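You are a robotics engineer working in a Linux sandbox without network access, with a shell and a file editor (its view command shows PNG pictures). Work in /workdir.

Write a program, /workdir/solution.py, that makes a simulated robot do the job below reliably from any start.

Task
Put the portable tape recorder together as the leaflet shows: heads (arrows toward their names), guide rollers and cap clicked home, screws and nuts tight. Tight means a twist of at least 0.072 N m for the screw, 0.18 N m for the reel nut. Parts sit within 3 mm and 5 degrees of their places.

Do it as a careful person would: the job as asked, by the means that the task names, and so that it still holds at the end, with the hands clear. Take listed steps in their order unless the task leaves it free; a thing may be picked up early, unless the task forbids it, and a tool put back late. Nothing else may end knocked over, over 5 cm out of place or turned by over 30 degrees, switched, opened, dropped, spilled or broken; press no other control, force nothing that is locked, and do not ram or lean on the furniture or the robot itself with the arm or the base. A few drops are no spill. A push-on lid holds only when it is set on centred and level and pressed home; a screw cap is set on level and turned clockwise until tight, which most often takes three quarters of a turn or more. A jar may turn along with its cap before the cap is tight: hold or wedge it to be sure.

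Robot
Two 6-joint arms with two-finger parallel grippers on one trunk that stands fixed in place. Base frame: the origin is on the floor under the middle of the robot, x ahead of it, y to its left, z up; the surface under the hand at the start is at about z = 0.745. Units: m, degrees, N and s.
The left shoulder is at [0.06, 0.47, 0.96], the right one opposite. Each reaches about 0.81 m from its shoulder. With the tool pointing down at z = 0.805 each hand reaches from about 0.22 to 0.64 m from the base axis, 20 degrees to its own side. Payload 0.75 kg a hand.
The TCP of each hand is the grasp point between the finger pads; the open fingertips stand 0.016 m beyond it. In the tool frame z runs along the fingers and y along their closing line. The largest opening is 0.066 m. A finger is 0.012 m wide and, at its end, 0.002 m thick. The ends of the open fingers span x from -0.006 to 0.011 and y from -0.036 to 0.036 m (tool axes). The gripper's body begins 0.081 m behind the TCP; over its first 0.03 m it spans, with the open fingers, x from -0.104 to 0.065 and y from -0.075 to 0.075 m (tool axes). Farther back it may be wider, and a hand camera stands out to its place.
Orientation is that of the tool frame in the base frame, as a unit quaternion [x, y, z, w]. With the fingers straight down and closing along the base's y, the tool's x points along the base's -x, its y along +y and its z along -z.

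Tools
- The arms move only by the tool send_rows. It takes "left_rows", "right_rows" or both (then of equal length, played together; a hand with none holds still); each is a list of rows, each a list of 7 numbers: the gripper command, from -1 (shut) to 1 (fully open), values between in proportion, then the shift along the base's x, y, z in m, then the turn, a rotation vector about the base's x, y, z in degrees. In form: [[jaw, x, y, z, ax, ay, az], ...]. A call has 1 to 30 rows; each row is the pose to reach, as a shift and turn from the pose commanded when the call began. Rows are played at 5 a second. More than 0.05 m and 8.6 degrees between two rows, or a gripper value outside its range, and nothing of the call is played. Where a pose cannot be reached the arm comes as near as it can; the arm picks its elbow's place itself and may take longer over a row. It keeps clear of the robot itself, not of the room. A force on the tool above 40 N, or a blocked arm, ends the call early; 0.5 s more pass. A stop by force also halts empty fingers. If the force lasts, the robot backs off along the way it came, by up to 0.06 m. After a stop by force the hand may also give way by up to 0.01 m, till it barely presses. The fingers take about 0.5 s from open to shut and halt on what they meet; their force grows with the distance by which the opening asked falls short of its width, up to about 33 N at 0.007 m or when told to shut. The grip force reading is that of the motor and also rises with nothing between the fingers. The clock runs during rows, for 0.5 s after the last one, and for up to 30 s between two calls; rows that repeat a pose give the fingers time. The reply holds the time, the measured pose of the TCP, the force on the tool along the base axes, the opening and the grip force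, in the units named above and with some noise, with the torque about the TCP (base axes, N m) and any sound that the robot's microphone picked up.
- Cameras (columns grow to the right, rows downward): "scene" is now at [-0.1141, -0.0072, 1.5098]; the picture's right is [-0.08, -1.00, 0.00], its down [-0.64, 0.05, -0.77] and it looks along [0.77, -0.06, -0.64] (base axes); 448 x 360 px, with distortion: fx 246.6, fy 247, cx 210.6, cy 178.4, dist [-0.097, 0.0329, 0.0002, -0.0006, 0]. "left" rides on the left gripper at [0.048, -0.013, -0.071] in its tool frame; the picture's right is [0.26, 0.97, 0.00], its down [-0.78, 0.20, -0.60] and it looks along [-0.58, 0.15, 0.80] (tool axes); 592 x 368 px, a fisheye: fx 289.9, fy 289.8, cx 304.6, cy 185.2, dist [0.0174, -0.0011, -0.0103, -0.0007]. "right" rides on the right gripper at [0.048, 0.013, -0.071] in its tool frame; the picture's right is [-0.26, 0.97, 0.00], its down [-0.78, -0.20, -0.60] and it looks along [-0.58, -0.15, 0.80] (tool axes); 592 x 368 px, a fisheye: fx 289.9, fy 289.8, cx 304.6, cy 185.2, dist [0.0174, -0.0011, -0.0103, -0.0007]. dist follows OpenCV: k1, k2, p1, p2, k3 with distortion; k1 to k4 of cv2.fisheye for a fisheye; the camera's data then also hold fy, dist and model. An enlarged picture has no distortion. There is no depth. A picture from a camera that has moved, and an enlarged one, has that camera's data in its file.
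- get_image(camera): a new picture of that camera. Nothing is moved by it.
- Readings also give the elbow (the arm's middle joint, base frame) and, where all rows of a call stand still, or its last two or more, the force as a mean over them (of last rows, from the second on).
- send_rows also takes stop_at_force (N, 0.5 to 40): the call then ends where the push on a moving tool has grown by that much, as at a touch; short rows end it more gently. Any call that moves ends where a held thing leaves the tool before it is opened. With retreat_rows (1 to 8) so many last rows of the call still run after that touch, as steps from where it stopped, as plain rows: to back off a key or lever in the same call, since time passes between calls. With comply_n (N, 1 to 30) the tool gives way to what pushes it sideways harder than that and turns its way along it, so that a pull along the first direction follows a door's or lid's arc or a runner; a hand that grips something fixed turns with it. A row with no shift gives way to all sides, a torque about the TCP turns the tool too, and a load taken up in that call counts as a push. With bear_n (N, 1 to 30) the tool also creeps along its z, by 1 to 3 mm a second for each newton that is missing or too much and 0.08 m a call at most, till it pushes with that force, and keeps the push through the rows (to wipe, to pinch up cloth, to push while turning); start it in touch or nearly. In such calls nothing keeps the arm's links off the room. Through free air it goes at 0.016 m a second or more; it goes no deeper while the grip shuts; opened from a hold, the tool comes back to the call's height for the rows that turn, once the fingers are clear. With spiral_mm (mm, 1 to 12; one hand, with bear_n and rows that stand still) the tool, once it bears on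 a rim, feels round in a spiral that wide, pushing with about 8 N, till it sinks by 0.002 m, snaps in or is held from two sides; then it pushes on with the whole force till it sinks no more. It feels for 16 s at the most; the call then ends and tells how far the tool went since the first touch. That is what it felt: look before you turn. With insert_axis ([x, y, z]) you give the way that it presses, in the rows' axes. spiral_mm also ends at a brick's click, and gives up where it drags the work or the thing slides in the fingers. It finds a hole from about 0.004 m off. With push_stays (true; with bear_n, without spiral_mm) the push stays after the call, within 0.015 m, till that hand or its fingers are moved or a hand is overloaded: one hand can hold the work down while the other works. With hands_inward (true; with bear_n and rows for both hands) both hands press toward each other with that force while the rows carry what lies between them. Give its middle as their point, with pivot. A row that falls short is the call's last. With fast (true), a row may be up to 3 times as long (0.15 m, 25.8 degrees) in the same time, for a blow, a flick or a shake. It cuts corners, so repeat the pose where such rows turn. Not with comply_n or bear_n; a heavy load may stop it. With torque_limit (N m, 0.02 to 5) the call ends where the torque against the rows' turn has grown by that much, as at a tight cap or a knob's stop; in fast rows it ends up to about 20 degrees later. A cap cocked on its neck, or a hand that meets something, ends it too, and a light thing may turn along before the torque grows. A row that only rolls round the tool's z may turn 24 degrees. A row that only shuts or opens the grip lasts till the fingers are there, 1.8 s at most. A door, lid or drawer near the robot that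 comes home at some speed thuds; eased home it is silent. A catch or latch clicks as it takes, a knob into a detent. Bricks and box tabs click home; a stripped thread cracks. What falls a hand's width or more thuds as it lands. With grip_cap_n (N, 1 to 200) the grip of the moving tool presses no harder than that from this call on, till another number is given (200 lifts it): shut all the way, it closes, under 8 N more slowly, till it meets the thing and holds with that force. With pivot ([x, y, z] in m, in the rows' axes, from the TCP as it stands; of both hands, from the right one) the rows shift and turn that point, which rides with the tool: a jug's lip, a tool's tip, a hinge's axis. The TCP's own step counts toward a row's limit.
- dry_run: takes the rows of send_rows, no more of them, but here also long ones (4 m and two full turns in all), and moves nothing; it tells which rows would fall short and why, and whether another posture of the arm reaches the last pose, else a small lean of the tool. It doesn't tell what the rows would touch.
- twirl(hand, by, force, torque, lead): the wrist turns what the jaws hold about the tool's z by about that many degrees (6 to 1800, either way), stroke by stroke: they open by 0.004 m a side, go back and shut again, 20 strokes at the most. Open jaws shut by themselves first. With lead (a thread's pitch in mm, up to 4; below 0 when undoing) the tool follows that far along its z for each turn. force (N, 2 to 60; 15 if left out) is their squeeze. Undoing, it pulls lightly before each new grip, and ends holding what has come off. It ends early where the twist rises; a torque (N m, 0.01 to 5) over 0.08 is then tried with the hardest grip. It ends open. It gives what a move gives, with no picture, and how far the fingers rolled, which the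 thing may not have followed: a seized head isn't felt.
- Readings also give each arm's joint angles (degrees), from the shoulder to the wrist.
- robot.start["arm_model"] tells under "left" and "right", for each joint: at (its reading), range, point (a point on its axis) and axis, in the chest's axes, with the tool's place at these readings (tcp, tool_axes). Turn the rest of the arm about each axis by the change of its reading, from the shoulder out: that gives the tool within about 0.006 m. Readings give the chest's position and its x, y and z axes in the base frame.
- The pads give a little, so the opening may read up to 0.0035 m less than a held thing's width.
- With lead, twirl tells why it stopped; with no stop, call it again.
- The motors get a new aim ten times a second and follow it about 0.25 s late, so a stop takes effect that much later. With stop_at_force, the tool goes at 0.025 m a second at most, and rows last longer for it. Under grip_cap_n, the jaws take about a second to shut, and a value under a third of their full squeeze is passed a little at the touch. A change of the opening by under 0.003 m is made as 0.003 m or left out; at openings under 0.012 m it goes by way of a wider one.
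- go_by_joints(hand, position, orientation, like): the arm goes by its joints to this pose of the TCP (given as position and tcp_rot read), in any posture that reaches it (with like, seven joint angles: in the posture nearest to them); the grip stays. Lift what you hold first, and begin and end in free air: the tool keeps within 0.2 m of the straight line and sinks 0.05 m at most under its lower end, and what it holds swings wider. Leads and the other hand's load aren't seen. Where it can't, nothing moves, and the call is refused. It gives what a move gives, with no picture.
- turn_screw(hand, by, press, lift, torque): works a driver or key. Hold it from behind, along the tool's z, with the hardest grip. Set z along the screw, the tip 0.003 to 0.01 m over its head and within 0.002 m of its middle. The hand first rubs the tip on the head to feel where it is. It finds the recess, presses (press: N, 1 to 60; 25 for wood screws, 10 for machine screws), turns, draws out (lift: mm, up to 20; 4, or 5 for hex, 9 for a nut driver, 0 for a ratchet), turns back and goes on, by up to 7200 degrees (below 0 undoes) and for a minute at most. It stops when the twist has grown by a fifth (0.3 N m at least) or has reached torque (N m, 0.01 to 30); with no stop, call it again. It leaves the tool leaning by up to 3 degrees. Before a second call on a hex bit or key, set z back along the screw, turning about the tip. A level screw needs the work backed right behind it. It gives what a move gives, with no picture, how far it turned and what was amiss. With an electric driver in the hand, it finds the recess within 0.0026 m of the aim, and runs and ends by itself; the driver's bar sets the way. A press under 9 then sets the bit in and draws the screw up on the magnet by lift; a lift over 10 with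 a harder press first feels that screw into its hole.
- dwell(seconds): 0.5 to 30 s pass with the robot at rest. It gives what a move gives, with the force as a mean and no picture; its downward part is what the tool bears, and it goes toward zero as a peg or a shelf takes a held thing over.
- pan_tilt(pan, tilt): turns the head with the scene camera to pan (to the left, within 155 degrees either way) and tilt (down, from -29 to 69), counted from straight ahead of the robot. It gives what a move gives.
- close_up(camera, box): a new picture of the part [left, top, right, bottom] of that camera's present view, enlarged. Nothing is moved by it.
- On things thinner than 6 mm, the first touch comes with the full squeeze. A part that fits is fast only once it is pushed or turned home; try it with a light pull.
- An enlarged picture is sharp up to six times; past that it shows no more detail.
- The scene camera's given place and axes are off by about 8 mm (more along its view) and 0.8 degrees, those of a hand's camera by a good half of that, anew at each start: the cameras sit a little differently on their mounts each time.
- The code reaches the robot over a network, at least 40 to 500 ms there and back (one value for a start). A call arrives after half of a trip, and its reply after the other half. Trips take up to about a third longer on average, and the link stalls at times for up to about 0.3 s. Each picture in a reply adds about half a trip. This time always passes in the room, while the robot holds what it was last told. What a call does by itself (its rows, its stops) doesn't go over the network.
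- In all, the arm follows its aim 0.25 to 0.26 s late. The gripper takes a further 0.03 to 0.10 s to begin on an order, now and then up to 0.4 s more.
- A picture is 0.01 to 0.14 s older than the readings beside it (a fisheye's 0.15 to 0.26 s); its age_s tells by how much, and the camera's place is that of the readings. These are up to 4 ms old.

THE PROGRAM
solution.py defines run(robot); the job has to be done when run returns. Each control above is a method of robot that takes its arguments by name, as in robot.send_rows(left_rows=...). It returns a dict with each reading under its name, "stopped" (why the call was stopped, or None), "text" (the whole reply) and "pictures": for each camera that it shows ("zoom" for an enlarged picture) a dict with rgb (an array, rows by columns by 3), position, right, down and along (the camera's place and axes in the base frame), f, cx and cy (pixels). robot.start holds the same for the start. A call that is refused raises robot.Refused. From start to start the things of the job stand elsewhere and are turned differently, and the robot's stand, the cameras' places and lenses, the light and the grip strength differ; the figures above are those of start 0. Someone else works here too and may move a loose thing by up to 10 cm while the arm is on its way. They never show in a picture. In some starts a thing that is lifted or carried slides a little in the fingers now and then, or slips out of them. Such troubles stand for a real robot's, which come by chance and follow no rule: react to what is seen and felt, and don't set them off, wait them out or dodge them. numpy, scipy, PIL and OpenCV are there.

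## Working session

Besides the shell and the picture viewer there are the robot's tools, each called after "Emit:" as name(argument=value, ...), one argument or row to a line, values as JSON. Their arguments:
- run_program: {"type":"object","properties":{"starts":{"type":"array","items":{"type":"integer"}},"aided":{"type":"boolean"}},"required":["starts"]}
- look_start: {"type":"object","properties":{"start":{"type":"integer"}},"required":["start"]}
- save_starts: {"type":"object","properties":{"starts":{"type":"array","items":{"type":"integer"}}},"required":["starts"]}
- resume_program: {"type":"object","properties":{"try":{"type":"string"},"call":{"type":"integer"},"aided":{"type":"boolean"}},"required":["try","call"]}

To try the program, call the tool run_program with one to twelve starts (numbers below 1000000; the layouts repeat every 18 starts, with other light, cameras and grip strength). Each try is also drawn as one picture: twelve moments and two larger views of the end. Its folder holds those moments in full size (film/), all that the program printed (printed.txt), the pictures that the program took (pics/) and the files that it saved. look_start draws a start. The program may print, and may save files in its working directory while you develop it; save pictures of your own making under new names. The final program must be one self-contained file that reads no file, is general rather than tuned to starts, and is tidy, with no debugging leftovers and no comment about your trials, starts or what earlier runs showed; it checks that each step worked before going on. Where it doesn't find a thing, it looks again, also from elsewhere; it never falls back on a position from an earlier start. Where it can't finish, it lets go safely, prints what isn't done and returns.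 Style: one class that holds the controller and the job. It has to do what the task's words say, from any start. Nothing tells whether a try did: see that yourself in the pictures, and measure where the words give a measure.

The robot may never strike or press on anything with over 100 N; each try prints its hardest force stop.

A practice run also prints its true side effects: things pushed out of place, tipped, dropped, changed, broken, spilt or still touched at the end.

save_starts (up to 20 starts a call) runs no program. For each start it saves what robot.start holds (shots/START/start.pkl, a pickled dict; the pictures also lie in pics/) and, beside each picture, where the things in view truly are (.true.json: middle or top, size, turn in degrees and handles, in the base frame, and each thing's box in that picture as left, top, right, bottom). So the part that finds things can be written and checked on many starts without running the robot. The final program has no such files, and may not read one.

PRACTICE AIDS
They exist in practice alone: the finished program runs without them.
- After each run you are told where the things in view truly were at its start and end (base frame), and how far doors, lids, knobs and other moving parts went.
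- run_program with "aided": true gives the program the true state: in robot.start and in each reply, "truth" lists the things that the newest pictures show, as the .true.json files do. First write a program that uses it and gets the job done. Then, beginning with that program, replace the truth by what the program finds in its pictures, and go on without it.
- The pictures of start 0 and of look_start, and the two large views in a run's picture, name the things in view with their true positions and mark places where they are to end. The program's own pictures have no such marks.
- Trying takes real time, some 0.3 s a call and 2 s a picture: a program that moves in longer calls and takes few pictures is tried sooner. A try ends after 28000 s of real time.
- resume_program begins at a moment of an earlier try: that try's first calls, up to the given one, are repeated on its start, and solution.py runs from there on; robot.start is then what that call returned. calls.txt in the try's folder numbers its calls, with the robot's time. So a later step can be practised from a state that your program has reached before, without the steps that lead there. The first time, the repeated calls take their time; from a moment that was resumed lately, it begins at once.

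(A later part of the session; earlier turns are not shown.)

```bash
cd /workdir/dev; sed -n 420,440p src/f_job.py; cat src/c_vision.py
```

```text
            except (Mishap, self.robot.Refused, ValueError) as mishap:
                print(f"{seat.name}: {mishap}")
                mishaps[id(seat)] += 1
                shaken = True
        if self.next_seat():
            self.let_go()
            print("Not done:", ", ".join(seat.name for seat in SEATS if not (self.thing_on(seat) and self.thing_on(seat).done)))
        for hand in HANDS:
            self.park(hand)


def run(robot):
    Assembler(robot).run()


# ---------------------------------------------------------------- fitting shapes to edges
# A view is a pinhole picture with the camera's pose, and with screens: shapes in the world that hide things from it.

def make_view(picture, pose, hand=None):
    return SimpleNamespace(rgb=picture["rgb"], f=picture["f"], centre=np.array([picture["cx"], picture["cy"]]),
                           size=np.array(picture["rgb"].shape[1::-1]), pose=pose, hand=hand, screens=[], maps={})


def camera_pose(picture):
    u, _, v = np.linalg.svd(np.array([picture["right"], picture["down"], picture["along"]], float).T)
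    return frame(u @ v, picture["position"])


def project(view, points):
    """Pixels of points in the camera's frame."""
    return points[..., :2] / np.maximum(points[..., 2:], 1e-3) * view.f + view.centre


def pixels(view, points):
    """Pixels of points in the world."""
    return project(view, carry(inv(view.pose), points))


def ground(view, pixel, height):
    """Where the rays through pixels meet a level plane."""
    flat = (np.asarray(pixel, float) - view.centre) / view.f
    ray = np.concatenate([flat, np.ones_like(flat[..., :1])], -1) @ view.pose[:3, :3].T
    return view.pose[:3, 3] + ray * (height - view.pose[2, 3]) / np.minimum(ray[..., 2:], -1e-3)


def hidden(points, eye, shape):
    gone, rays = np.zeros(len(points), bool), points - eye
    length = np.linalg.norm(rays, axis=1)
    for body in lumps(shape):
        middle = body.points.mean(0)
        miss = (middle - eye) @ (middle - eye) - (rays @ (middle - eye) / length) ** 2
        near = np.flatnonzero(~gone & (miss < ((body.points - middle) ** 2).sum(1).max()))
        if len(near):
            rate = rays[near] @ body.planes[:, :3].T
            share = -(body.planes[:, 3] + 1.5e-4 + body.planes[:, :3] @ eye) / np.where(abs(rate) < 1e-12, 1e-12, rate)
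            gone[near] = np.where(rate < 0, share, 0).max(1) < np.where(rate >= 0, share, 1).min(1).clip(max=1)
    return gone


def outline(view, shape, pose, step=5, most=500):
    """Evenly spaced points on a shape's visible edges and their directions, in the shape's frame."""
    edges, local = np.vstack([each.edges for each in shape]), inv(view.pose) @ pose
    eye = inv(local)[:3, 3]
    first, second = (((eye - edges[:, :3]) * edges[:, i:i + 3]).sum(1) > 0 for i in (6, 9))
    edges = edges[np.where(edges[:, 12] > 0, first | second, first != second)]
    run = edges[:, 3:6] - edges[:, :3]
    cuts = np.ceil(np.linalg.norm(run, axis=1) / (4 * MM)).astype(int).clip(1)
    edge = np.repeat(np.arange(len(edges)), cuts)
    run = (run / cuts[:, None])[edge]
    start = edges[edge, :3] + run * (np.arange(len(edge)) - np.repeat(np.cumsum(cuts) - cuts, cuts))[:, None]
    ends = carry(local, start), carry(local, start + run)
    a, b = (project(view, end) for end in ends)
    shown = (np.minimum(ends[0][:, 2], ends[1][:, 2]) > 0.015) & (abs(a + b - view.size) < view.size + 40).all(1)
    length = np.linalg.norm(b - a, axis=1) * shown
    total = np.cumsum(length)
    if length.sum() < step:
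        return np.zeros((0, 3)), np.zeros((0, 3))
    step = max(step, total[-1] / most)
    marks = np.arange(step / 2, total[-1], step)
    at = np.searchsorted(total, marks)
    points = start[at] + run[at] * (1 - (total[at] - marks) / length[at])[:, None]
    seen = (abs(2 * project(view, carry(local, points)) - view.size) < view.size - 8).all(1)
    seen[seen] = ~hidden(points[seen], eye, shape)
    seen[seen] = ~hidden(carry(pose, points[seen]), view.pose[:3, 3], view.screens)
    return points[seen], unit(run[at][seen])


def tones(view):
    if "tones" not in view.maps:
        view.maps["tones"] = cv2.GaussianBlur(np.sqrt(view.rgb.astype(np.float32) + 6) * 12, (0, 0), 0.8)
    return view.maps["tones"]


def across(view, local, points, directions):
    """The pixels of edge points and the edges' normals in the picture."""
    spots = project(view, carry(local, points))
    along = unit(project(view, carry(local, points + 1e-4 * directions)) - spots)
    return spots, np.c_[-along[:, 1], along[:, 0]]


def slopes(view, local, points, normals):
    """How far (px) each point moves along its normal for a step of the shape."""
    seen = carry(local, points)
    gain = np.c_[normals, -(normals * seen[:, :2]).sum(1) / seen[:, 2]] * (view.f / seen[:, 2:]) @ local[:3, :3]
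    return np.c_[gain, np.cross(points, gain)]


def probe(view, spots, normals, reach):
    """The strongest edges along each normal: their offsets (px) and strengths (0 to 1)."""
    steps, along, profiles = np.arange(-reach - 2, reach + 3, dtype=np.float32), normals[:, ::-1] * (1, -1), []
    for aside in (-2, 0, 2):
        grid = ((spots + aside * along)[:, None] + steps[:, None] * normals[:, None]).astype(np.float32)
        profiles.append(cv2.remap(tones(view), grid, None, cv2.INTER_LINEAR, borderMode=cv2.BORDER_REPLICATE))
    mean = sum(profiles) / 3
    rise = np.sqrt(((mean[:, 2:] - mean[:, :-2]) ** 2).mean(2)) / 2
    skew = np.sqrt(((profiles[2] - profiles[0])[:, 2:-2] ** 2).mean(2)) / 4
    before, here, after = rise[:, :-2], rise[:, 1:-1], rise[:, 2:]
    offsets = steps[2:-2] + (0.5 * (before - after) / np.minimum(before - 2 * here + after, -1e-6)).clip(-1, 1)
    strength = np.maximum(here - 1.5 * skew - 0.4, 0) * ((here > before) & (here >= after))
    best = np.argsort(-strength, 1)[:, :6]
    return np.take_along_axis(offsets, best, 1), np.take_along_axis(strength / (strength + 2), best, 1)


def rivals(spots, normals):
    """For each edge point, the nearest point of a parallel edge on either side: its index, its offset (px) along the
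    normal, and whether its own normal runs the same way (1) or not (-1)."""
    along, alike = normals[:, ::-1] * (1, -1), normals @ normals.T
    ahead, aside = (axis @ spots.T - (axis * spots).sum(1)[:, None] for axis in (normals, along))
    abreast = (abs(aside) < 2.1) & (abs(alike) > 0.9) & ~np.eye(len(spots), dtype=bool)
    gaps = np.stack([np.where(abreast & (side * ahead > 0), ahead, side * 1e3) for side in (-1, 1)])
    index = abs(gaps).argmin(2)
    return index, np.take_along_axis(gaps, index[..., None], 2)[..., 0], np.sign(alike[np.arange(len(spots)), index])


def refine(view, shape, pose, prior, trust, reaches):
    """Pulls a shape's edges onto the picture's, each of which counts only for the nearest of them. The score is the share
    that the picture bears out; either edge of a bevel will do for both."""
    for reach in reaches:
        points, directions = outline(view, shape, pose, 4)
        if len(points) < 8:
            return SimpleNamespace(pose=pose, score=0.0, information=np.zeros((6, 6)), points=0)
        local = inv(view.pose) @ pose
        spots, normals = across(view, local, points, directions)
        offsets, strength = probe(view, spots, normals, reach)
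        gain, step, home = slopes(view, local, points, normals), np.zeros(6), apart(pose, prior)
        rows, (rival, gap, sense) = np.arange(len(points)), rivals(spots, normals)

        def claims():
            moves = gain @ step
            miss = offsets - moves[:, None]
            return miss, strength * (abs(miss) <= abs(offsets - (gap + sense * moves[rival])[..., None])).all(0)

        for blur in np.geomspace(reach * 0.6, max(reach * 0.15, 0.8), 7):
            miss, own = claims()
            likely = own * np.exp(-0.5 * (miss / blur) ** 2)
            best = likely.argmax(1)
            weight = likely[rows, best] / (likely[rows, best] + 0.15) / max(blur, 1.5) ** 2 / 2
            information = gain.T @ (gain * weight[:, None])
            step = step + np.linalg.solve(information + trust, gain.T @ (weight * miss[rows, best]) + trust @ (home - step))
        pose = nudged(pose, step)
    miss, own = claims()
    support = (np.minimum(own / 0.4, 1) * np.exp(-0.5 * (miss / 1.3) ** 2)).max(1)
    bevel = (np.linalg.norm(np.cross(points[rival] - points, directions), axis=2) < 1.5 * MM) & (abs(gap) < 9)
    score = np.maximum(support, (support[rival] * bevel).max(0)).mean()
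    return SimpleNamespace(pose=pose, score=score, information=information, points=len(points))


def edge_distances(view):
    """For eight directions, each half-size pixel's distance (px) from the nearest edge of that direction."""
    if "distances" not in view.maps:
        small = cv2.resize(tones(view), None, fx=0.5, fy=0.5, interpolation=cv2.INTER_AREA)
        gx, gy = cv2.Sobel(small, cv2.CV_32F, 1, 0), cv2.Sobel(small, cv2.CV_32F, 0, 1)
        channel = (gx * gx + gy * gy).argmax(2)[..., None]
        gx, gy = (np.take_along_axis(g, channel, 2)[..., 0] for g in (gx, gy))
        edges = cv2.Canny((gx * 4).astype(np.int16), (gy * 4).astype(np.int16), 45, 90, L2gradient=True) > 0
        sector = np.arctan2(gy, gx) * 8 / np.pi
        view.maps["distances"] = 2 * np.stack([
            cv2.distanceTransform(np.uint8(~edges | (abs(wrapped(sector - k, 8)) > 0.9)), cv2.DIST_L2, 3).clip(max=999)
            for k in range(8)])
    return view.maps["distances"]


def seek(view, shape, pose, covariance, keep):
    """A few likely poses around a guess, by a random search that matches the directions of edges."""
    points, directions = outline(view, shape, pose, 4, 160)
    if len(points) < 8:
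        return []
    local, distances, chance = inv(view.pose) @ pose, edge_distances(view), np.random.default_rng(0)
    spots, normals = across(view, local, points, directions)
    sector = np.round(np.arctan2(normals[:, 1], normals[:, 0]) * 8 / np.pi).astype(int) % 8
    root = np.linalg.cholesky(covariance + 1e-14 * np.eye(6))
    gain = np.vstack([slopes(view, local, points, np.tile(axis, (len(points), 1))) @ root for axis in np.eye(2)])
    sway, modes = np.linalg.eigh(gain.T @ gain / len(points))
    root, sway = root @ modes, np.sqrt(np.maximum(sway, 1e-9))

    def misfit(draws, cap):
        steps = draws @ root.T
        axes = local[:3, :3] @ Rotation.from_rotvec(steps[:, 3:]).as_matrix()
        moved = points.astype(np.float32) @ axes.transpose(0, 2, 1).astype(np.float32)
        cell = ((project(view, moved + carry(local, steps[:, None, :3])) + 0.5) / 2).astype(np.int32)
        inside = cell.clip(0, (distances.shape[2] - 1, distances.shape[1] - 1))
        miss = np.minimum(distances[sector, inside[..., 1], inside[..., 0]] / cap, 1)
        return np.where((cell == inside).all(2), miss, 0.8).mean(1) + 0.004 * (draws ** 2).sum(1)

    cap = np.clip(sway.max() / 2, 3, max(0.3 * np.sqrt(spots.var(0).sum()), 4))
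    draws = chance.standard_normal((1000 * keep, 6)) * np.where(sway > 0.7 * cap, 1.3, 0.4)
    for count in (24, 10, keep):
        best = []
        for draw in draws[np.argsort(misfit(draws, cap))[:400]]:
            if len(best) < count and all(np.linalg.norm((draw - other) * sway) > 0.7 * cap for other in best):
                best.append(draw)
        jog = chance.standard_normal((60 * len(best), 6)) * np.minimum(0.3 * cap / sway, 0.7)
        jog[::60] = 0
        draws, cap = np.repeat(best, 60, 0) + jog, max(0.6 * cap, 3)
    return [nudged(pose, root @ draw) for draw in best]


def fit(view, shape, guess, covariance, keep=4):
    """The pose of a shape near a guess whose uncertainty is given in the shape's own frame."""
    trust = np.linalg.inv(covariance + 1e-12 * np.eye(6))
    starts = [guess] + (seek(view, shape, guess, covariance, keep) if keep else [])
    trials = [refine(view, shape, start, guess, trust, (9, 4)) for start in starts]
    steps = [apart(guess, trial.pose) for trial in trials]
    best = np.argmax([trial.score - 0.004 * step @ trust @ step for trial, step in zip(trials, steps)])
    return refine(view, shape, trials[best].pose, guess, trust, (4, 3))


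def fit_either(view, shape, guess, likely, possible, keep=4):
    """Fits a shape within its likely uncertainty, unless it shows poorly there and clearly better within a wider one."""
    found = fit(view, shape, guess, likely, keep)
    other = fit(view, shape, guess, possible, 6) if found.score < 0.62 else found
    return other if other.score > max(found.score + 0.12, 0.5) else found


# ---------------------------------------------------------------- finding things by their colours

def sigmoid(x):
    return 0.5 + 0.5 * np.tanh(x / 2)


def opened(mask, size):
    """A mask without its parts that are narrower than so many pixels."""
    return cv2.morphologyEx(np.uint8(mask), cv2.MORPH_OPEN, np.ones((size, size), np.uint8)) > 0


def tints(view):
    """Each pixel's lightness, redness and blueness, on a log scale."""
    logs = np.log(cv2.GaussianBlur(view.rgb.astype(np.float32), (0, 0), 1) + 6)
    return np.dstack([logs.mean(2), logs[..., 0] - logs[..., 1], logs[..., 2] - logs[..., 1]])


def mat_tint(view):
    """The tint of the green mat, which all other colours are measured against; None if too little of it shows."""
    tint = tints(view)[::4, ::4].reshape(-1, 3)
    green = (tint[:, 1] < -0.02) & (tint[:, 2] < 0.08) & (tint[:, 1] + tint[:, 2] < -0.15) & (tint[:, 0] > 3.7)
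    return np.median(tint[green], 0) if green.mean() > 0.1 else None


def silhouette(view, shape, margin=0):
    """The pixels that a shape in the world covers."""
    mask = np.zeros(view.size[::-1], np.uint8)
    for body in lumps(shape):
        points = carry(inv(view.pose), body.points)
        if points[:, 2].max() > 0.01:
            points[:, 2] = points[:, 2].clip(0.01)
            cv2.fillConvexPoly(mask, cv2.convexHull(np.int32(project(view, points))), 1)
    return cv2.dilate(mask, np.ones((2 * margin + 1,) * 2, np.uint8)) > 0


def deep_shadows(tint, afar):
    """The drift of the mat's tint in shadows that are wide and deep. They join the lit mat without a sharp edge, or,
    seen from afar, are greener than it and larger than any part."""
    small = cv2.resize(tint, None, fx=1 / 4, fy=1 / 4, interpolation=cv2.INTER_AREA)
    light, red, blue = np.moveaxis(small, 2, 0)
    steps, cast = cv2.morphologyEx(cv2.medianBlur(small, 3), cv2.MORPH_GRADIENT, np.ones((3, 3), np.uint8)), np.hypot(red, blue)
    smooth = opened((steps < (0.45, 0.2, 0.25)).all(2) & (red + blue < 0.1) & (cast < 0.07 + 0.5 * np.maximum(-light, 0)), 3)
    labels = cv2.connectedComponents(np.uint8(smooth), connectivity=4)[1]
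    area, lit, greener = (np.bincount(labels.ravel(), mask.ravel())
                          for mask in (smooth, cast < 0.07, (red + blue < -0.12) & (light < -0.7)))
    mat = smooth & ((lit > 0.4 * area) | afar & (greener > np.maximum(0.5 * area, 250)))[labels]
    deep = np.uint8(opened(mat & (cast > 0.12) & (light < -0.5), 5))
< truncated lines 282-308 >
...s. A thing may stand out of a shadow."""
    tint = tints(view) - mat.astype(np.float32)
    near = np.float32((np.hypot(tint[..., 1], tint[..., 2]) < 0.07) & (abs(tint[..., 0]) < 0.6))[..., None]
    small = cv2.GaussianBlur(cv2.resize(np.dstack([tint * near, near]), None, fx=1 / 8, fy=1 / 8, interpolation=cv2.INTER_AREA), (0, 0), 6)
    tint -= cv2.resize(small[..., :3] / (small[..., 3:] + 0.03), tuple(view.size))
    shadow = deep_shadows(tint, view.hand is None)
    shade = shadow * (tint[..., :1] / np.minimum(shadow[..., :1], -0.05)).clip(0, 2)
    light, red, blue = np.moveaxis(tint - shade, 2, 0)
    green = np.exp(-(np.hypot(red, blue) / (0.08 + 0.03 * abs(shade[..., 0]))) ** 2)
    bare = np.minimum(green, sigmoid((0.35 - light) / 0.08) * sigmoid((light + 1.1) / 0.1))
    if ledge is not None and ledge.any():
        away = (tint[ledge] - np.median(tint[ledge], 0)) / (0.2, 0.06, 0.06)
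        bare[ledge] = green[ledge] = ~sharp_spots(tint[..., 0])[ledge] if slender else np.exp(-(away ** 2).sum(1))
    rough = sigmoid((cv2.GaussianBlur(abs(light - cv2.GaussianBlur(light, (0, 0), 2)), (0, 0), 1.5) - 0.05) / 0.01)
    mirror, glare = np.maximum(0.15 + 0.5 * (1 - bare), 0.7 * rough), sigmoid((view.rgb[..., 1].astype(np.float32) - 225) / 8)
    paints = {"ground": green, "gap": np.maximum(green, 0.5), "dark": 0.6 * green * sigmoid((-0.3 - light) / 0.12),
              "steel": mirror, "silver": mirror + 0.15 * green, "gold": 0.9 * glare}
    for each in (tint, tint - shadow):
        paints.update({name: np.maximum(paint, paints.get(name, 0)) for name, paint in paints_of(each, bare).items()})
    view.paints = {name: np.uint8(200 * paint) for name, paint in paints.items()}
    view.stuff = cv2.GaussianBlur(bare * (1 - 0.8 * rough), (0, 0), 1.2) < 0.45
    view.lit_mat, view.light = (green > 0.5) & (light > -0.6), np.float16(tint[..., 0] - 0.5 * shadow[..., 0])


def blank(view, mask):
    """Takes pixels that are accounted for out of the search."""
    view.stuff = cv2.morphologyEx(np.uint8(view.stuff & ~mask), cv2.MORPH_OPEN, cv2.getStructuringElement(cv2.MORPH_ELLIPSE, (5, 5))) > 0
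    for name, paint in view.paints.items():
        paint[mask] = 140 if name == "ground" else 70


def stencils(view, shape, pose, corner, zoom, size):
    """The masks of a shape's paints in a patch of the picture, and of the bare ground around it."""
    local, names, labels = inv(view.pose) @ pose, ["ground"], np.zeros((size, size), np.uint8)
    eye = inv(local)[:3, 3]
    bodies = sorted(lumps(shape), key=lambda body: -np.linalg.norm(body.points.mean(0) - eye))
    patches = [each for each in shape if each.facing is not None and each.facing @ (eye - each.points[0]) > 0]
    on_top = [body for body in bodies if patches and body.points[:, 2].min() >= patches[0].points[0, 2] - 1e-6]
    for each in bodies + patches + on_top:
        if each.paint:
            names += [each.paint] * (each.paint not in names)
            spots = np.int32((project(view, carry(local, each.points)) - corner) * zoom * 16)
            cv2.fillPoly(labels, [cv2.convexHull(spots) if each.facing is None else spots], names.index(each.paint), shift=4)
    masks = {name: labels == i for i, name in enumerate(names)}
    masks["ground"] &= cv2.dilate(labels, cv2.getStructuringElement(cv2.MORPH_ELLIPSE, (7, 7))) > 0
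    weights = {name: mask.sum() ** 0.7 for name, mask in masks.items() if mask.any()}
    total = sum(weights.values())
    return {name: np.float32(masks[name] * (weight / total / masks[name].sum())) for name, weight in weights.items()}


def match(view, thing, poses, reach):
    """Slides each of some poses with one middle over the level within reach (m): the best colour score and pose of each."""
    middle = carry(poses[0], thing.middle)
    depth = carry(inv(view.pose), middle)[2]
    zoom = min(18 * depth / (view.f * thing.radius) * max(1, thing.radius / 0.04) ** 0.5, 1)
    half = int(1.35 * thing.radius * view.f / depth * zoom) + 5
    slide = int(np.ceil(reach * view.f / depth * zoom))
    corner, side = pixels(view, middle) - half / zoom, 2 * (half + slide) + 1
    warp = np.c_[zoom * np.eye(2), slide - zoom * corner]
    spectra, found, size = {}, [], (fft.next_fast_len(side, True),) * 2
    for pose in poses:
        total = np.zeros((size[0], size[1] // 2 + 1), np.complex64)
        for name, stencil in stencils(view, thing.shape, pose, corner, zoom, 2 * half + 1).items():
            if name not in spectra:
                spectra[name] = fft.rfft2(np.float32(cv2.warpAffine(view.paints[name], warp, (side, side), borderValue=60)) / 200 + 1e-4, size)
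            total += spectra[name] * fft.rfft2(stencil, size).conj()
        _, best, _, at = cv2.minMaxLoc(fft.irfft2(total, size)[:2 * slide + 1, :2 * slide + 1].copy())
        there = ground(view, pixels(view, middle) + (np.array(at) - slide) / zoom, middle[2])
        found.append((best, frame(origin=there - middle) @ pose))
    return found


def find(view, thing, rests, place, reach, doubt, keep=0, expected=None):
    """The best account of a thing in one of some rests within reach of a place; doubt is in mm and degrees."""
    found, results = [], []
    for index, rest in enumerate(rests):
        round_view = thing.period < 90 and abs(rest[2, 2]) > 0.9
        yaws = [0] if round_view else np.arange(0, 360 if thing.period < 90 else thing.period, 15 if thing.radius < 0.07 else 6)
        odd = 0.05 * (index >= thing.usual if expected is None else expected[2, :3] @ rest[2, :3] < 0.97) * (thing.period > 90)
        odd += 0.05 * any(rest is perch for perch in thing.perches)
        found += [(score - odd, odd, pose) for score, pose in match(view, thing, frame(origin=place) @ turn("z", yaws) @ rest, reach)]
    found.sort(key=lambda each: -each[0])
    for score, odd, pose in found:
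        if results and (score < max(found[0][0] - 0.15, 0.45) or len(results) > 13):
            break
        if all(np.linalg.norm(apart(pose, other.pose)[3:]) > 0.2 for other in results):
            middle = frame(origin=carry(pose, thing.middle))
            result = fit(view, thing.shape, pose, seen_from(inv(pose) @ middle, spread(*doubt)), keep)
            result.colour = match(view, thing, [result.pose], 0)[0][0] - odd
            results.append(result)
    points = max(np.mean([result.points for result in results]), 1)
    return max(results, key=lambda result: result.colour + 0.8 * (result.score - 0.5) * (result.points / points if thing.radius > 0.05 else 1))


def candidates(view, thing, height, count):
    """Places on a level where a thing's main paint shows: so many that stand out, and each lone blob of a fit size."""
    main = max(lumps(thing.shape), key=lambda body: bool(body.paint) * np.ptp(body.points, axis=0).sum()).paint
    paint = np.float32(view.paints["deck" if thing is RECORDER else main] * view.stuff) / 200
    size = thing.scale * MM * view.f / np.linalg.norm(ground(view, view.size / 2, height) - view.pose[:3, 3])
    zoom = min(6 / size, 1)
    inside, around = (cv2.resize(each, None, fx=zoom, fy=zoom, interpolation=cv2.INTER_AREA) for each in (paint, np.float32(view.stuff)))
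    contrast = cv2.GaussianBlur(inside, (0, 0), 0.6 * size * zoom) - 0.8 * cv2.GaussianBlur(around, (0, 0), 1.5 * size * zoom)
    _, blobs, stats, middles = cv2.connectedComponentsWithStats(np.uint8(view.stuff))
    areas, painted = stats[:, cv2.CC_STAT_AREA], np.bincount(blobs.ravel(), paint.ravel())
    spots = list(middles[(areas > 0.5 * size ** 2) & (areas < 9 * size ** 2) & (painted > 0.2 * areas)])
    for _ in range(count):
        _, peak, _, at = cv2.minMaxLoc(contrast)
        cv2.circle(contrast, at, int(1.5 * size * zoom), 0, -1)
        if peak > 0.03 and all(np.linalg.norm(spot - np.array(at) / zoom) > 0.6 * size for spot in spots):
            spots.append((np.array(at) + 0.5) / zoom)
    places = [ground(view, spot, height + thing.rests[0][2, 3] + 5 * MM)[:2] for spot in spots]
    return [np.r_[place, height] for place in places if (abs(place) < WORKPLACE).all()]


def stitch(tiles, f=1200):
    """One picture from enlargements that a resting camera took."""
    corners = np.array([(np.array([(0, 0), tile["rgb"].shape[1::-1]]) - (tile["cx"], tile["cy"])) * f / tile["f"] for tile in tiles])
    low, size = corners[:, 0].min(0), np.ptp(corners, axis=(0, 1)).astype(int)
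    total = np.zeros((size[1], size[0], 4), np.float32)
    for tile, corner in zip(tiles, corners[:, 0]):
        weight = np.minimum.outer(*(np.minimum(np.arange(n), np.arange(n)[::-1]) for n in tile["rgb"].shape[:2]))
        weight = weight.clip(0.01, 20)[..., None]
        layer = np.dstack([tile["rgb"] * weight, weight]).astype(np.float32)
        total += cv2.warpAffine(layer, np.c_[np.eye(2) * f / tile["f"], corner - low], tuple(size))
    return dict(tiles[0], rgb=np.uint8(total[..., :3] / total[..., 3:].clip(1e-6)), f=f, cx=-low[0], cy=-low[1])


def table_mask(view):
    """The pixels of the table top, with what lies on it. Things may cut off small patches of its mat from the rest."""
    bare = np.uint8(opened(view.lit_mat, 9))
    _, labels, stats, middles = cv2.connectedComponentsWithStats(bare)
    shares = stats[1:, cv2.CC_STAT_AREA] / stats[1:, cv2.CC_STAT_AREA].max()
    corner = ground(view, cv2.findNonZero(np.uint8(np.isin(labels, 1 + np.flatnonzero(shares > 0.1))))[::20, 0], TABLE).min(0)
    within = (ground(view, middles[1:], TABLE) > corner)[:, :2].all(1)
    large = cv2.findNonZero(np.uint8(np.isin(labels, 1 + np.flatnonzero(within & (shares > 0.004)))))[:, 0]
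    spots = np.int32(np.vstack([large, pixels(view, corner + (6 * MM, 0, 0))]))
    hull = cv2.fillConvexPoly(np.zeros_like(bare), cv2.convexHull(spots), 1)
    return cv2.erode(hull, np.ones((7, 7), np.uint8)) > 0


def overhead(view, mask):
    """A mask of pixels on the table's level as a mask of the cells of a relief."""
    square = np.float32([(200, 500), (600, 500), (600, 1000), (200, 1000)])
    spots = pixels(view, np.c_[square * MM + MAP_CORNER, np.full(4, TABLE)])
    return cv2.warpPerspective(np.uint8(mask), cv2.getPerspectiveTransform(np.float32(spots), square[:, ::-1].copy()), MAP_SIZE[::-1]) > 0


def floor_of(view, table):
    """The relief of what is left in a view when all known things are blanked, and the mask of its bare cells."""
    floor = np.full(MAP_SIZE, TABLE, np.float32)
    for mask, least, height in ((view.light > -0.25, 7, 0.02), (view.paints["bright"] > 100, 35, 0.2)):
        floor[opened(overhead(view, view.stuff & mask), least)] = TABLE + height
    mat = overhead(view, table)
    beside = cv2.distanceTransform(np.uint8(~mat), cv2.DIST_L2, 3) * (np.arange(MAP_SIZE[1]) < mat.any(0).argmax() + 20)
    for distance, height in SIDE_TABLE:
        floor[beside > distance] = height
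    trunk = floor[:int((TRUNK_FRONT - MAP_CORNER[0]) / MM)]
    np.maximum(trunk, TRUNK_TOP, out=trunk)
    return floor, mat & (floor < TABLE + MM)


def closed_side(view, pose):
    """How strongly a view tells that the cover lies as its pose says (above 0) or the other way round (below 0).
    Its closed side darkens downward and has a sharp foot; its open side is darker, and darkest at the top."""
    eye = carry(inv(pose), view.pose[:3, 3])
    side = np.c_[np.linspace(-62, 62, 60), np.full(60, 16.5 * np.sign(eye[1]))]
    points = carry(pose, np.vstack([level(side, z) for z in (25, 8, 6, 2, -2, -6)]))
    spots = pixels(view, points)
    shown = (~hidden(points, view.pose[:3, 3], view.screens) & (abs(2 * spots - view.size) < view.size).all(1)).reshape(6, -1).all(0)
    if shown.sum() < 12 or abs(eye[1]) - 16.5 * MM < 0.15 * eye[2]:
        return 0
    upper, lower, *foot = cv2.remap(np.float32(view.light), np.float32(spots).reshape(6, -1, 2), None, cv2.INTER_LINEAR)[:, shown]
    sharpness = np.median((-2, 1, -1) @ np.diff(foot, axis=0))
    return np.sign(eye[1]) * (0.5 * sharpness + 1.5 * np.median(upper - lower) + 0.2 * np.median(upper) + 0.05)


def wrong_shade(view, name, pose):
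    """How surely (0 to 1) a head is too light to be the black one, or too dark to be the silver one."""
    sense = {"erase head": 1, "record head": -1}.get(name)
    body = silhouette(view, placed(THINGS[name].shape[:1], pose))
    return sigmoid(sense * (np.percentile(np.float32(view.light[body]), 25) + 0.68) / 0.12) if sense and body.any() else 0


def find_recorder(view):
    places = candidates(view, RECORDER, TABLE, 3)
    found = [find(view, RECORDER, RECORDER.rests, place, 0.12, (8, 2), 4) for place in places]
    return max(found, key=lambda result: result.colour + result.score, default=None)


def find_things(view, wanted, height, refuted=()):
    """The likeliest poses for a list of kinds' names. Large things and clear cases are settled first, and blanked."""
    things, missing, taken, tried = THINGS, list(wanted), [], {}
    large = sorted((name for name in things if things[name].radius > 0.025), key=lambda name: -things[name].radius)
    small = sorted(set(things) - set(large), key=lambda name: (things[name].period, name))
    rounds = [([name], 1.25) for name in large] + [(large, 0.95)] + [([name], 1.27) for name in small] + [(small, 1.1), (small, 0.85)]
    for names, least in rounds:
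        options, thorough = [], least < 1
        _, blobs, stats, _ = cv2.connectedComponentsWithStats(np.uint8(view.stuff))
        for name in (name for name in names if name in missing):
            thing = things[name]
            for place in candidates(view, thing, height, missing.count(name) + 3 * thorough):
                key = (name, thorough, *(place / 0.003).round())
                if key not in tried:
                    rests = thing.rests + thing.perches if thorough else thing.rests[:thing.usual]
                    tried[key] = find(view, thing, rests, place, 0.8 * thing.radius, ((2, 2, 1), (0.4, 0.4, 6)))
                result = tried[key]
                mask = silhouette(view, placed(lumps(thing.shape), result.pose), 3)
                labels, counts = np.unique(blobs[mask & view.stuff], return_counts=True)
                share = counts.sum() / max(stats[labels, cv2.CC_STAT_AREA].sum(), 1)
                doubted = sum(other == name and np.linalg.norm(spot - result.pose[:3, 3]) < thing.radius for other, spot in refuted)
                result.merit = result.colour + 0.4 * result.score + 0.3 * share - 0.15 * doubted
                result.merit -= 0.3 * wrong_shade(view, name, result.pose)
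                options += [(name, result, mask)] * int(result.merit > least)
        for name, result, mask in sorted(options, key=lambda option: -option[1].merit):
            if name in missing and view.stuff[mask].mean() > 0.3:
                missing.remove(name)
                taken.append((name, result))
                view.stuff &= ~silhouette(view, placed(lumps(things[name].shape), result.pose), 11 if name in large else 5)
                blank(view, mask)
    return taken
```

```bash
cd /workdir/dev; sed -n 1,340p src/e_robot.py
```

```text
# ---------------------------------------------------------------- the robot

LAG = np.radians([[-0.2, -1.6, -0.55, -0.12, -0.3, -0.12], [0.2, -0.5, -0.1, 0.12, -0.05, 0.12]])
LAG_RANGE = np.radians(1.3)
PLAY = np.radians([0.4, 1.0, 0.5, 0.3, 0.25, 0.25])
STIFFNESS = np.array([100, 255, 180, 60, 110, 15])
READ_SIGNS = {"left": (-1, 1, 1, -1, 1, -1), "right": (1, 1, 1, 1, 1, 1)}
FINGERTIPS, TOW_LAG = shift(z=15), 11 * MM
LEAN_BACK = {"left": frame(origin=(0.2, 0.68, 1)) @ leaning(55, 0), "right": frame(origin=(0.2, -0.68, 1)) @ leaning(-55, 0)}
OFFSETS, MOUNT = {"left": slice(0, 6), "right": slice(12, 18)}, {"left": slice(6, 12), "right": slice(18, 24)}
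FLEX, PLACE = slice(24, 30), slice(30, 36)
FLEX_SPREAD = spread(0.7, 0.3)
TILE, CLEAR_CASE = np.array([90, 72]), 1.1


class Mishap(Exception):
    """A step did not work out; the job looks again and tries anew."""


def loose_thing(name, found, height):
    """A thing's pose is in the world while it lies about, in the tool's frame while held, and in the recorder's on its seat."""
    return SimpleNamespace(name=name, kind=THINGS[name], pose=found.pose, merit=found.merit, level=height, seat=None,
                           latched=False, done=False)


def doubt_about(part, pose, millimetres, degrees):
    """The covariance, in a part's frame, of steps about its middle along and around the base's axes."""
    return seen_from(inv(pose) @ frame(origin=carry(pose, part.middle)), spread(millimetres, degrees))


def line(start, end, millimetres, degrees=7.5):
    """Evenly spaced poses from one pose (left out) to another."""
    step = apart(start, end)
    count = int(max(np.linalg.norm(step[:3]) / MM / millimetres, np.degrees(np.linalg.norm(step[3:])) / degrees)) + 1
    return [nudged(start, step * (i + 1) / count) for i in range(count)]


def bearing(hand, point):
    """The heading (degrees) from a shoulder to a point."""
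    return np.degrees(np.arctan2(*(point - SHOULDER[hand])[1::-1]))


def jacobian(hand, joints):
    """The tool's shift and turn, in the base's axes, for a turn of each joint."""
    tool, moved = tool_at(hand, joints), tool_at(hand, joints + 1e-5 * np.eye(6))
    return np.c_[moved[:, :3, 3] - tool[:3, 3], rotvec(moved[:, :3, :3] @ tool[:3, :3].T)].T / 1e-5


class Assembler:
    """The controller and the job."""

    def __init__(self, robot):
        self.robot, self.reply = robot, robot.start
        self.arms = {hand: SimpleNamespace(aim=self.joints(hand), lag=LAG.copy(), rising=np.ones(6, bool), jaw=1.0, parked=False,
                                           mount=inv(self.read_pose(hand)) @ camera_pose(robot.start["pictures"][hand]))
                     for hand in HANDS}
        self.mats = dict.fromkeys(HANDS + ("scene",), np.array([4.8, -0.1, -0.15]))
        self.errors, self.doubt = np.zeros(36), np.zeros((36, 36))
        self.surveyed, self.seen, self.looked_from = None, None, np.eye(4)
        self.floor, self.bare = np.full(MAP_SIZE, TABLE, np.float32), np.zeros(MAP_SIZE, bool)
        self.things, self.refuted, self.barred = [], [], []
        self.held, self.offered, self.leg = None, None, None
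        self.snapped, self.moored = False, False

    # ---- where the hands and the recorder are

    def read_pose(self, hand):
        return frame(Rotation.from_quat(self.reply[hand + "_tcp_rot"]).as_matrix(), self.reply[hand + "_position"])

    def joints(self, hand):
        """The motors' angles, made finer than their readings with the help of the tool's pose."""
        angles = np.radians(np.delete(self.reply[hand + "_joint angles"], 2)) * READ_SIGNS[hand]
        tool, pose = tool_at(hand, angles), self.read_pose(hand)
        miss = np.r_[pose[:3, 3] - tool[:3, 3], rotvec(pose[:3, :3] @ tool[:3, :3].T)]
        weights = np.array([5, 5, 5, 0.8, 0.8, 0.8])
        gain = jacobian(hand, angles) * weights[:, None]
        return angles + np.linalg.solve(gain.T @ gain + np.eye(6), gain.T @ (miss * weights))

    def gap(self, hand):
        return self.reply[hand + "_width"] / MM

    def tool(self, hand, errors=None, joints=None):
        """Where the tool truly is, as far as the pictures have told."""
        errors = self.errors if errors is None else errors
        joints = self.joints(hand) if joints is None else joints
        return nudged(tool_at(hand, joints + errors[OFFSETS[hand]]), errors[FLEX])

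    def mount(self, hand, errors=None):
        return nudged(self.arms[hand].mount, (self.errors if errors is None else errors)[MOUNT[hand]])

    def recorder(self, errors=None):
        return nudged(self.surveyed, (self.errors if errors is None else errors)[PLACE])

    def scenery(self, *without):
        """The shapes of the recorder and of the things that lie about or are fitted, in the world."""
        return placed(lumps(RECORDER.shape), self.recorder()) + [
            body for thing in self.things if not any(thing is other for other in without)
            for body in placed(lumps(thing.kind.shape), self.pose_of(thing))]

    def landmarks(self):
        """The round parts that are home, and the shape of the recorder with them in its own frame."""
        things = [thing for thing in self.things if thing.done and thing.kind.period < 360]
        fitted = [each for thing in things for each in placed(thing.kind.shape, inv(self.recorder()) @ self.pose_of(thing))]
        return things, RECORDER.shape + [each for each in fitted if each.facing is None]

    def ledges(self):
        """The level faces of the recorder on which a loose part may lie, by their heights."""
        ledges = {TABLE + DECK: placed(DECK_TOP, self.recorder())}
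        for thing in self.things:
            if thing.seat and thing.name == "head cover":
                ledges[TABLE + DECK + COVER] = placed(COVER_TOP, self.pose_of(thing))
        return ledges

    def thing_on(self, seat):
        return next((thing for thing in self.things if thing.seat is seat), None)

    def pose_of(self, thing):
        if thing.done:
            return self.recorder() @ thing.seat.pose @ turn("z", yaw_of(thing.pose))
        return self.recorder() @ thing.pose if thing.seat else thing.pose

    def reliefs(self, *without):
        return reliefs_of(self.floor, self.scenery(*without))

    # ---- moving

    def play(self, paths, **options):
        """Plays paths of poses as rows, for one hand or both; tells why the robot stopped early, if it did."""
        rows = {}
        for hand, poses in paths.items():
            poses, base = np.array(poses), tool_at(hand, self.arms[hand].aim)
            turns = np.degrees(rotvec(poses[:, :3, :3] @ base[:3, :3].T))
            jaws = np.full(len(poses), self.arms[hand].jaw)
            rows[hand + "_rows"] = np.c_[jaws, poses[:, :3, 3] - base[:3, 3], turns].round(7).tolist()
        self.reply = reply = self.robot.send_rows(**rows, **options)
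        self.snapped |= "snap" in reply["text"]
        for hand, poses in paths.items():
            arm = self.arms[hand]
            arm.aim, arm.parked = joints_for(hand, poses[-1]), False
            if reply["stopped"] or "out of reach" in reply["text"]:
                arm.aim = self.joints(hand) + arm.lag.mean(0)
                self.swing_to(hand, arm.aim)
        return reply["stopped"]

    def send(self, hand, aims, gap=None, **options):
        """Takes an arm through joint aims, after setting the fingers if asked."""
        arm = self.arms[hand]
        ends = tool_at(hand, np.array([arm.aim, *aims]))
        steps = [pose for start, end in zip(ends, ends[1:]) for pose in line(start, end, 48, 25 if options.get("fast") else 8.4)]
        if gap is not None:
            steps, arm.jaw = [ends[0]] + steps, float(np.clip(gap / 33 - 1, -1, 1))
        for first in range(0, len(steps), 30):
            if stopped := self.play({hand: steps[first:first + 30]}, **options):
                return stopped
        return None

    def swing_to(self, hand, aim):
        """Gives an arm a new aim by its joints, whatever it was told before, if the robot finds a way there."""
        pose = tool_at(hand, aim)
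        with suppress(self.robot.Refused):
            self.reply = self.robot.go_by_joints(
                hand=hand, position=pose[:3, 3].tolist(), orientation=Rotation.from_matrix(pose[:3, :3]).as_quat().tolist(),
                like=np.insert(np.degrees(aim) * READ_SIGNS[hand], 2, 0).tolist())
            self.arms[hand].aim = aim

    def follow(self, hand, tools, gap=None, pushes=0, **options):
        """Takes the tool through true poses, allowing for the joints' sag and friction, and pushing down (N) if asked."""
        arm, before, aims = self.arms[hand], self.joints(hand), []
        unflexed = np.array(tools) @ inv(nudged(np.eye(4), self.errors[FLEX]))
        wanted = joints_for(hand, unflexed, SAFE_REACH) - self.errors[OFFSETS[hand]]
        for joints, push in zip(wanted, np.broadcast_to(pushes, len(wanted))):
            moves = (abs(joints - before) > np.radians(0.12)) & (push < 6)
            arm.rising, before = np.where(moves, joints > before, arm.rising), np.where(moves, joints, before)
            aims.append(joints + np.where(arm.rising, arm.lag[1], arm.lag[0]) - jacobian(hand, joints)[2] * push / STIFFNESS)
        return self.send(hand, aims, gap, **options)

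    def glide(self, hand, tools, gap=None, fast=False):
        """Follows poses through free air."""
        stopped = self.follow(hand, tools, gap, fast=fast)
        if stopped:
            raise Mishap(stopped)
        self.learn_lag(hand)

    def touching(self, hand):
        return self.reply[hand + "_ft_force"][2] > 5.5

    def learn_lag(self, hand):
        """Notes how far the joints rest behind their aims. Only the shoulder's lag is learnt for each direction apart."""
        if not self.touching(hand):
            arm = self.arms[hand]
            change = arm.aim - self.joints(hand) - np.where(arm.rising, arm.lag[1], arm.lag[0])
            arm.lag += change
            arm.lag[int(not arm.rising[1]), 1] -= change[1]
            arm.lag = arm.lag.clip(LAG - LAG_RANGE, LAG + LAG_RANGE)

    def tip(self, tool):
        """The point that has to be placed exactly: the fingertips, or the leading end of the held part."""
        return (tool @ (self.held.pose @ shift(z=self.held.kind.lead) if self.held else FINGERTIPS))[:3, 3]

    def nudge(self, hand, goal, sinking=False):
        """A small, slow step toward a pose. The large joints turn back only for a good reason, and the wrist makes up for them.
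        While the tool is sinking, the shoulder only lowers the arm."""
        arm, tool = self.arms[hand], self.tool(hand)
        gain, tip = jacobian(hand, self.joints(hand)), self.tip(tool)
        gain[:3] += np.cross(gain[3:].T, tip - tool[:3, 3]).T
        miss = np.r_[self.tip(goal) - tip, rotvec(goal[:3, :3] @ tool[:3, :3].T)]
        weights, large, options = np.array([1000, 1000, 800, 50, 50, 30]), np.arange(6) < 3, []
        for flips in np.ndindex(2, 2, 2, 1, 1, 1):
            rising = arm.rising ^ np.bool_(flips)
            found = lsq_linear(np.vstack([gain * weights[:, None], 40 * np.eye(6)]), np.r_[miss * weights, np.zeros(6)],
                               (np.where(large & rising, 0, -1), np.where(large & ~rising, 0, 1)), "bvls")
            options.append((found.cost + 0.3 * sum(flips) + 100 * (sinking and not rising[1]), found.x))
        step = 0.9 * min(options, key=lambda option: option[0])[1]
        back = (abs(step) > np.radians(0.03)) & ((step > 0) != arm.rising)
        arm.rising = arm.rising ^ back
        step += 0.7 * back * np.sign(step) * PLAY
        stopped = self.send(hand, [arm.aim + step])
        if stopped:
            raise Mishap(stopped)

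    def tip_miss(self, hand, goal):
        return (self.tip(self.tool(hand)) - self.tip(goal)) / MM

    def creep(self, hand, goal, within, tries=6):
        """Nudges the tip to within so many millimetres of a pose, but no lower than what it meets."""
        for _ in range(tries):
            miss = self.tip_miss(hand, goal)
            blocked = max(miss[2], 0) * self.touching(hand)
            if np.hypot(*miss[:2]) < within and abs(miss[2] - blocked) < max(1.5 * within, 1.2):
                return True
            self.nudge(hand, shift(z=blocked) @ goal)
        return False

    def settle(self, hand, goal, within, pace=12, gap=None):
        """Brings the tool down to a pose, as exactly as asked if friction allows."""
        for _ in range(2):
            step = apart(self.tool(hand), goal)
            if np.linalg.norm(step[:3]) > 4.5 * MM or np.linalg.norm(step[3:]) > np.radians(1.5) or gap:
                above = shift(z=1.5) @ goal
                detour = [shift(z=5) @ above] if self.tool(hand)[2, 3] < above[2, 3] + MM else []
                self.glide(hand, line(self.tool(hand), (detour + [above])[0], pace) + [above] * len(detour), gap)
            there, gap = self.creep(hand, goal, within), None
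            self.learn_lag(hand)
            if there:
                break
        if np.linalg.norm(self.tip_miss(hand, goal)) > 12:
            raise Mishap("the hand is held up")

    def travel(self, hand, goal, gap=None, alone=True):
        """Up, across and down to a pose, clear of everything on the way."""
        if alone:
            self.park(HANDS[hand == "left"])
        here = self.tool(hand)
        first, last = joints_for(hand, here), joints_for(hand, goal)
        count = int(max(np.linalg.norm(goal[:3, 3] - here[:3, 3]) / 0.04, np.degrees(np.linalg.norm(last - first)) / 9)) + 2
        shares = np.linspace(0, 1, count + 1)
        shares = 0.5 * shares + 0.25 * (1 - np.cos(np.pi * shares))
        path = tool_at(hand, first + shares[:, None] * (last - first))
        path[:, :3, 3] = here[:3, 3] + shares[:, None] * (goal[:3, 3] - here[:3, 3])
        points = np.vstack(hand_points(50) + ((carry(self.held.pose, footprint(self.held.kind)),) if self.held else ()))
        fine = np.array([[nudged(a, share * apart(a, b)) for share in np.linspace(0, 1, 6)] for a, b in zip(path, path[1:])])
        rise = (22 - headroom(self.reliefs(self.held)[2], fine.reshape(-1, 4, 4), points)).reshape(count, -1) * MM
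        needed = np.where(rise > 0, fine[..., 2, 3] + rise, 0).max(1)
        rows_away = abs(np.arange(count + 1)[:, None] - np.arange(count) - 0.5)
        path[:, 2, 3] = np.maximum(path[:, 2, 3], (needed - 0.025 * np.maximum(rows_away - 2.5, 0)).max(1))
        self.glide(hand, line(here, path[0], 25) + list(path[1:]) + line(path[-1], goal, 20), gap)

    def park(self, hand):
        """Takes an arm out of the other's way and out of the head camera's view."""
        arm, goal = self.arms[hand], joints_for(hand, LEAN_BACK[hand])
        if not arm.parked:
            here = self.tool(hand)
            if here[2, 3] < 0.98:
                self.follow(hand, line(here, frame(origin=(0, 0, 1 - here[2, 3])) @ here, 40))
            self.swing_to(hand, goal)
            if abs(self.joints(hand) - goal).max() > 0.15:
                self.send(hand, np.linspace(arm.aim, goal, 21)[1:])
                self.swing_to(hand, goal)
            arm.lag, arm.parked = LAG.copy(), True

    def lift(self, hand, by):
        self.glide(hand, line(self.tool(hand), shift(z=by) @ self.tool(hand), 7))

    def grip(self, hand, gap):
        self.send(hand, [], gap)

    # ---- looking with a hand's camera

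    def look(self, hand, box=(140, 0, 470, 330)):
        """A view from a resting hand. What the arm's flex was elsewhere is forgotten as it moves on."""
        self.send(hand, [self.arms[hand].aim])
        picture = self.robot.close_up(camera=hand, box=list(box))["pictures"]["zoom"]
        step, self.looked_from = apart(self.looked_from, self.tool(hand)), self.tool(hand)
        kept = np.exp(-np.linalg.norm(step[:3]) / 0.12 - np.linalg.norm(step[3:]) / 0.7)
        self.errors[FLEX] *= kept
        self.doubt[FLEX] *= kept
        self.doubt[:, FLEX] *= kept
        self.doubt[FLEX, FLEX] += (1 - kept ** 2) * FLEX_SPREAD
        self.doubt[PLACE, PLACE] += spread((0.1, 0.1, 0), (0, 0, 0.02))
        return self.restated(make_view(picture, np.eye(4), hand))

    def paint(self, view, camera, height=TABLE, names=()):
        """Sorts a view's colours, taking the table or a ledge for the ground of the things named."""
        mat = mat_tint(view)
        if mat is not None:
            self.mats[camera] = mat
        add_paints(view, self.mats[camera], self.ledge_mask(view, height) if height > TABLE else None, "screw" in names)

    def ledge_mask(self, view, height, margin=0):
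        """The pixels in which a ledge is not hidden by the fingers or by what is fixed to the recorder."""
        fixed = view.screens + self.scenery(*(thing for thing in self.things if not thing.seat))
        higher = [body for body in fixed if body.points[:, 2].max() > height + 3 * MM]
        return silhouette(view, self.ledges().get(height, [])) & ~silhouette(view, higher, margin)

    def restated(self, view, *without):
        """The view with the camera's pose as now believed, and with all that can hide things from it but those given."""
        tool = self.tool(view.hand)
        view.pose = tool @ self.mount(view.hand)
        view.screens = placed(fingers_shape(self.gap(view.hand), 75, 1), tool)
        for thing in self.things:
            if not any(thing is other for other in without):
                if thing is self.held:
                    view.screens += placed(lumps(thing.kind.shape), tool @ thing.pose)
                elif thing.seat:
                    view.screens += placed(lumps(thing.kind.shape), self.pose_of(thing))
        return view

    def observe(self, view, shape, predict, least):
        """Corrects the errors' estimate by where a shape, predicted from them in the camera's frame, shows in a view.
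        Where it shows poorly, the estimate may be worse than thought."""
        guess, best = predict(self.errors), None
        gain = np.array([apart(guess, predict(self.errors + step)) for step in 1e-5 * np.eye(36)]).T / 1e-5
        for doubt in (self.doubt, 2 * self.doubt):
            covariance = gain @ doubt @ gain.T + spread(0.15, 0.08)
            wide = best or np.trace(covariance[3:, 3:]) > np.radians(0.75) ** 2
            found = fit(view, shape, view.pose @ guess, covariance, 8 if wide else 0)
            if not best or found.score > best[0].score + 0.1:
                best = found, doubt, covariance
```

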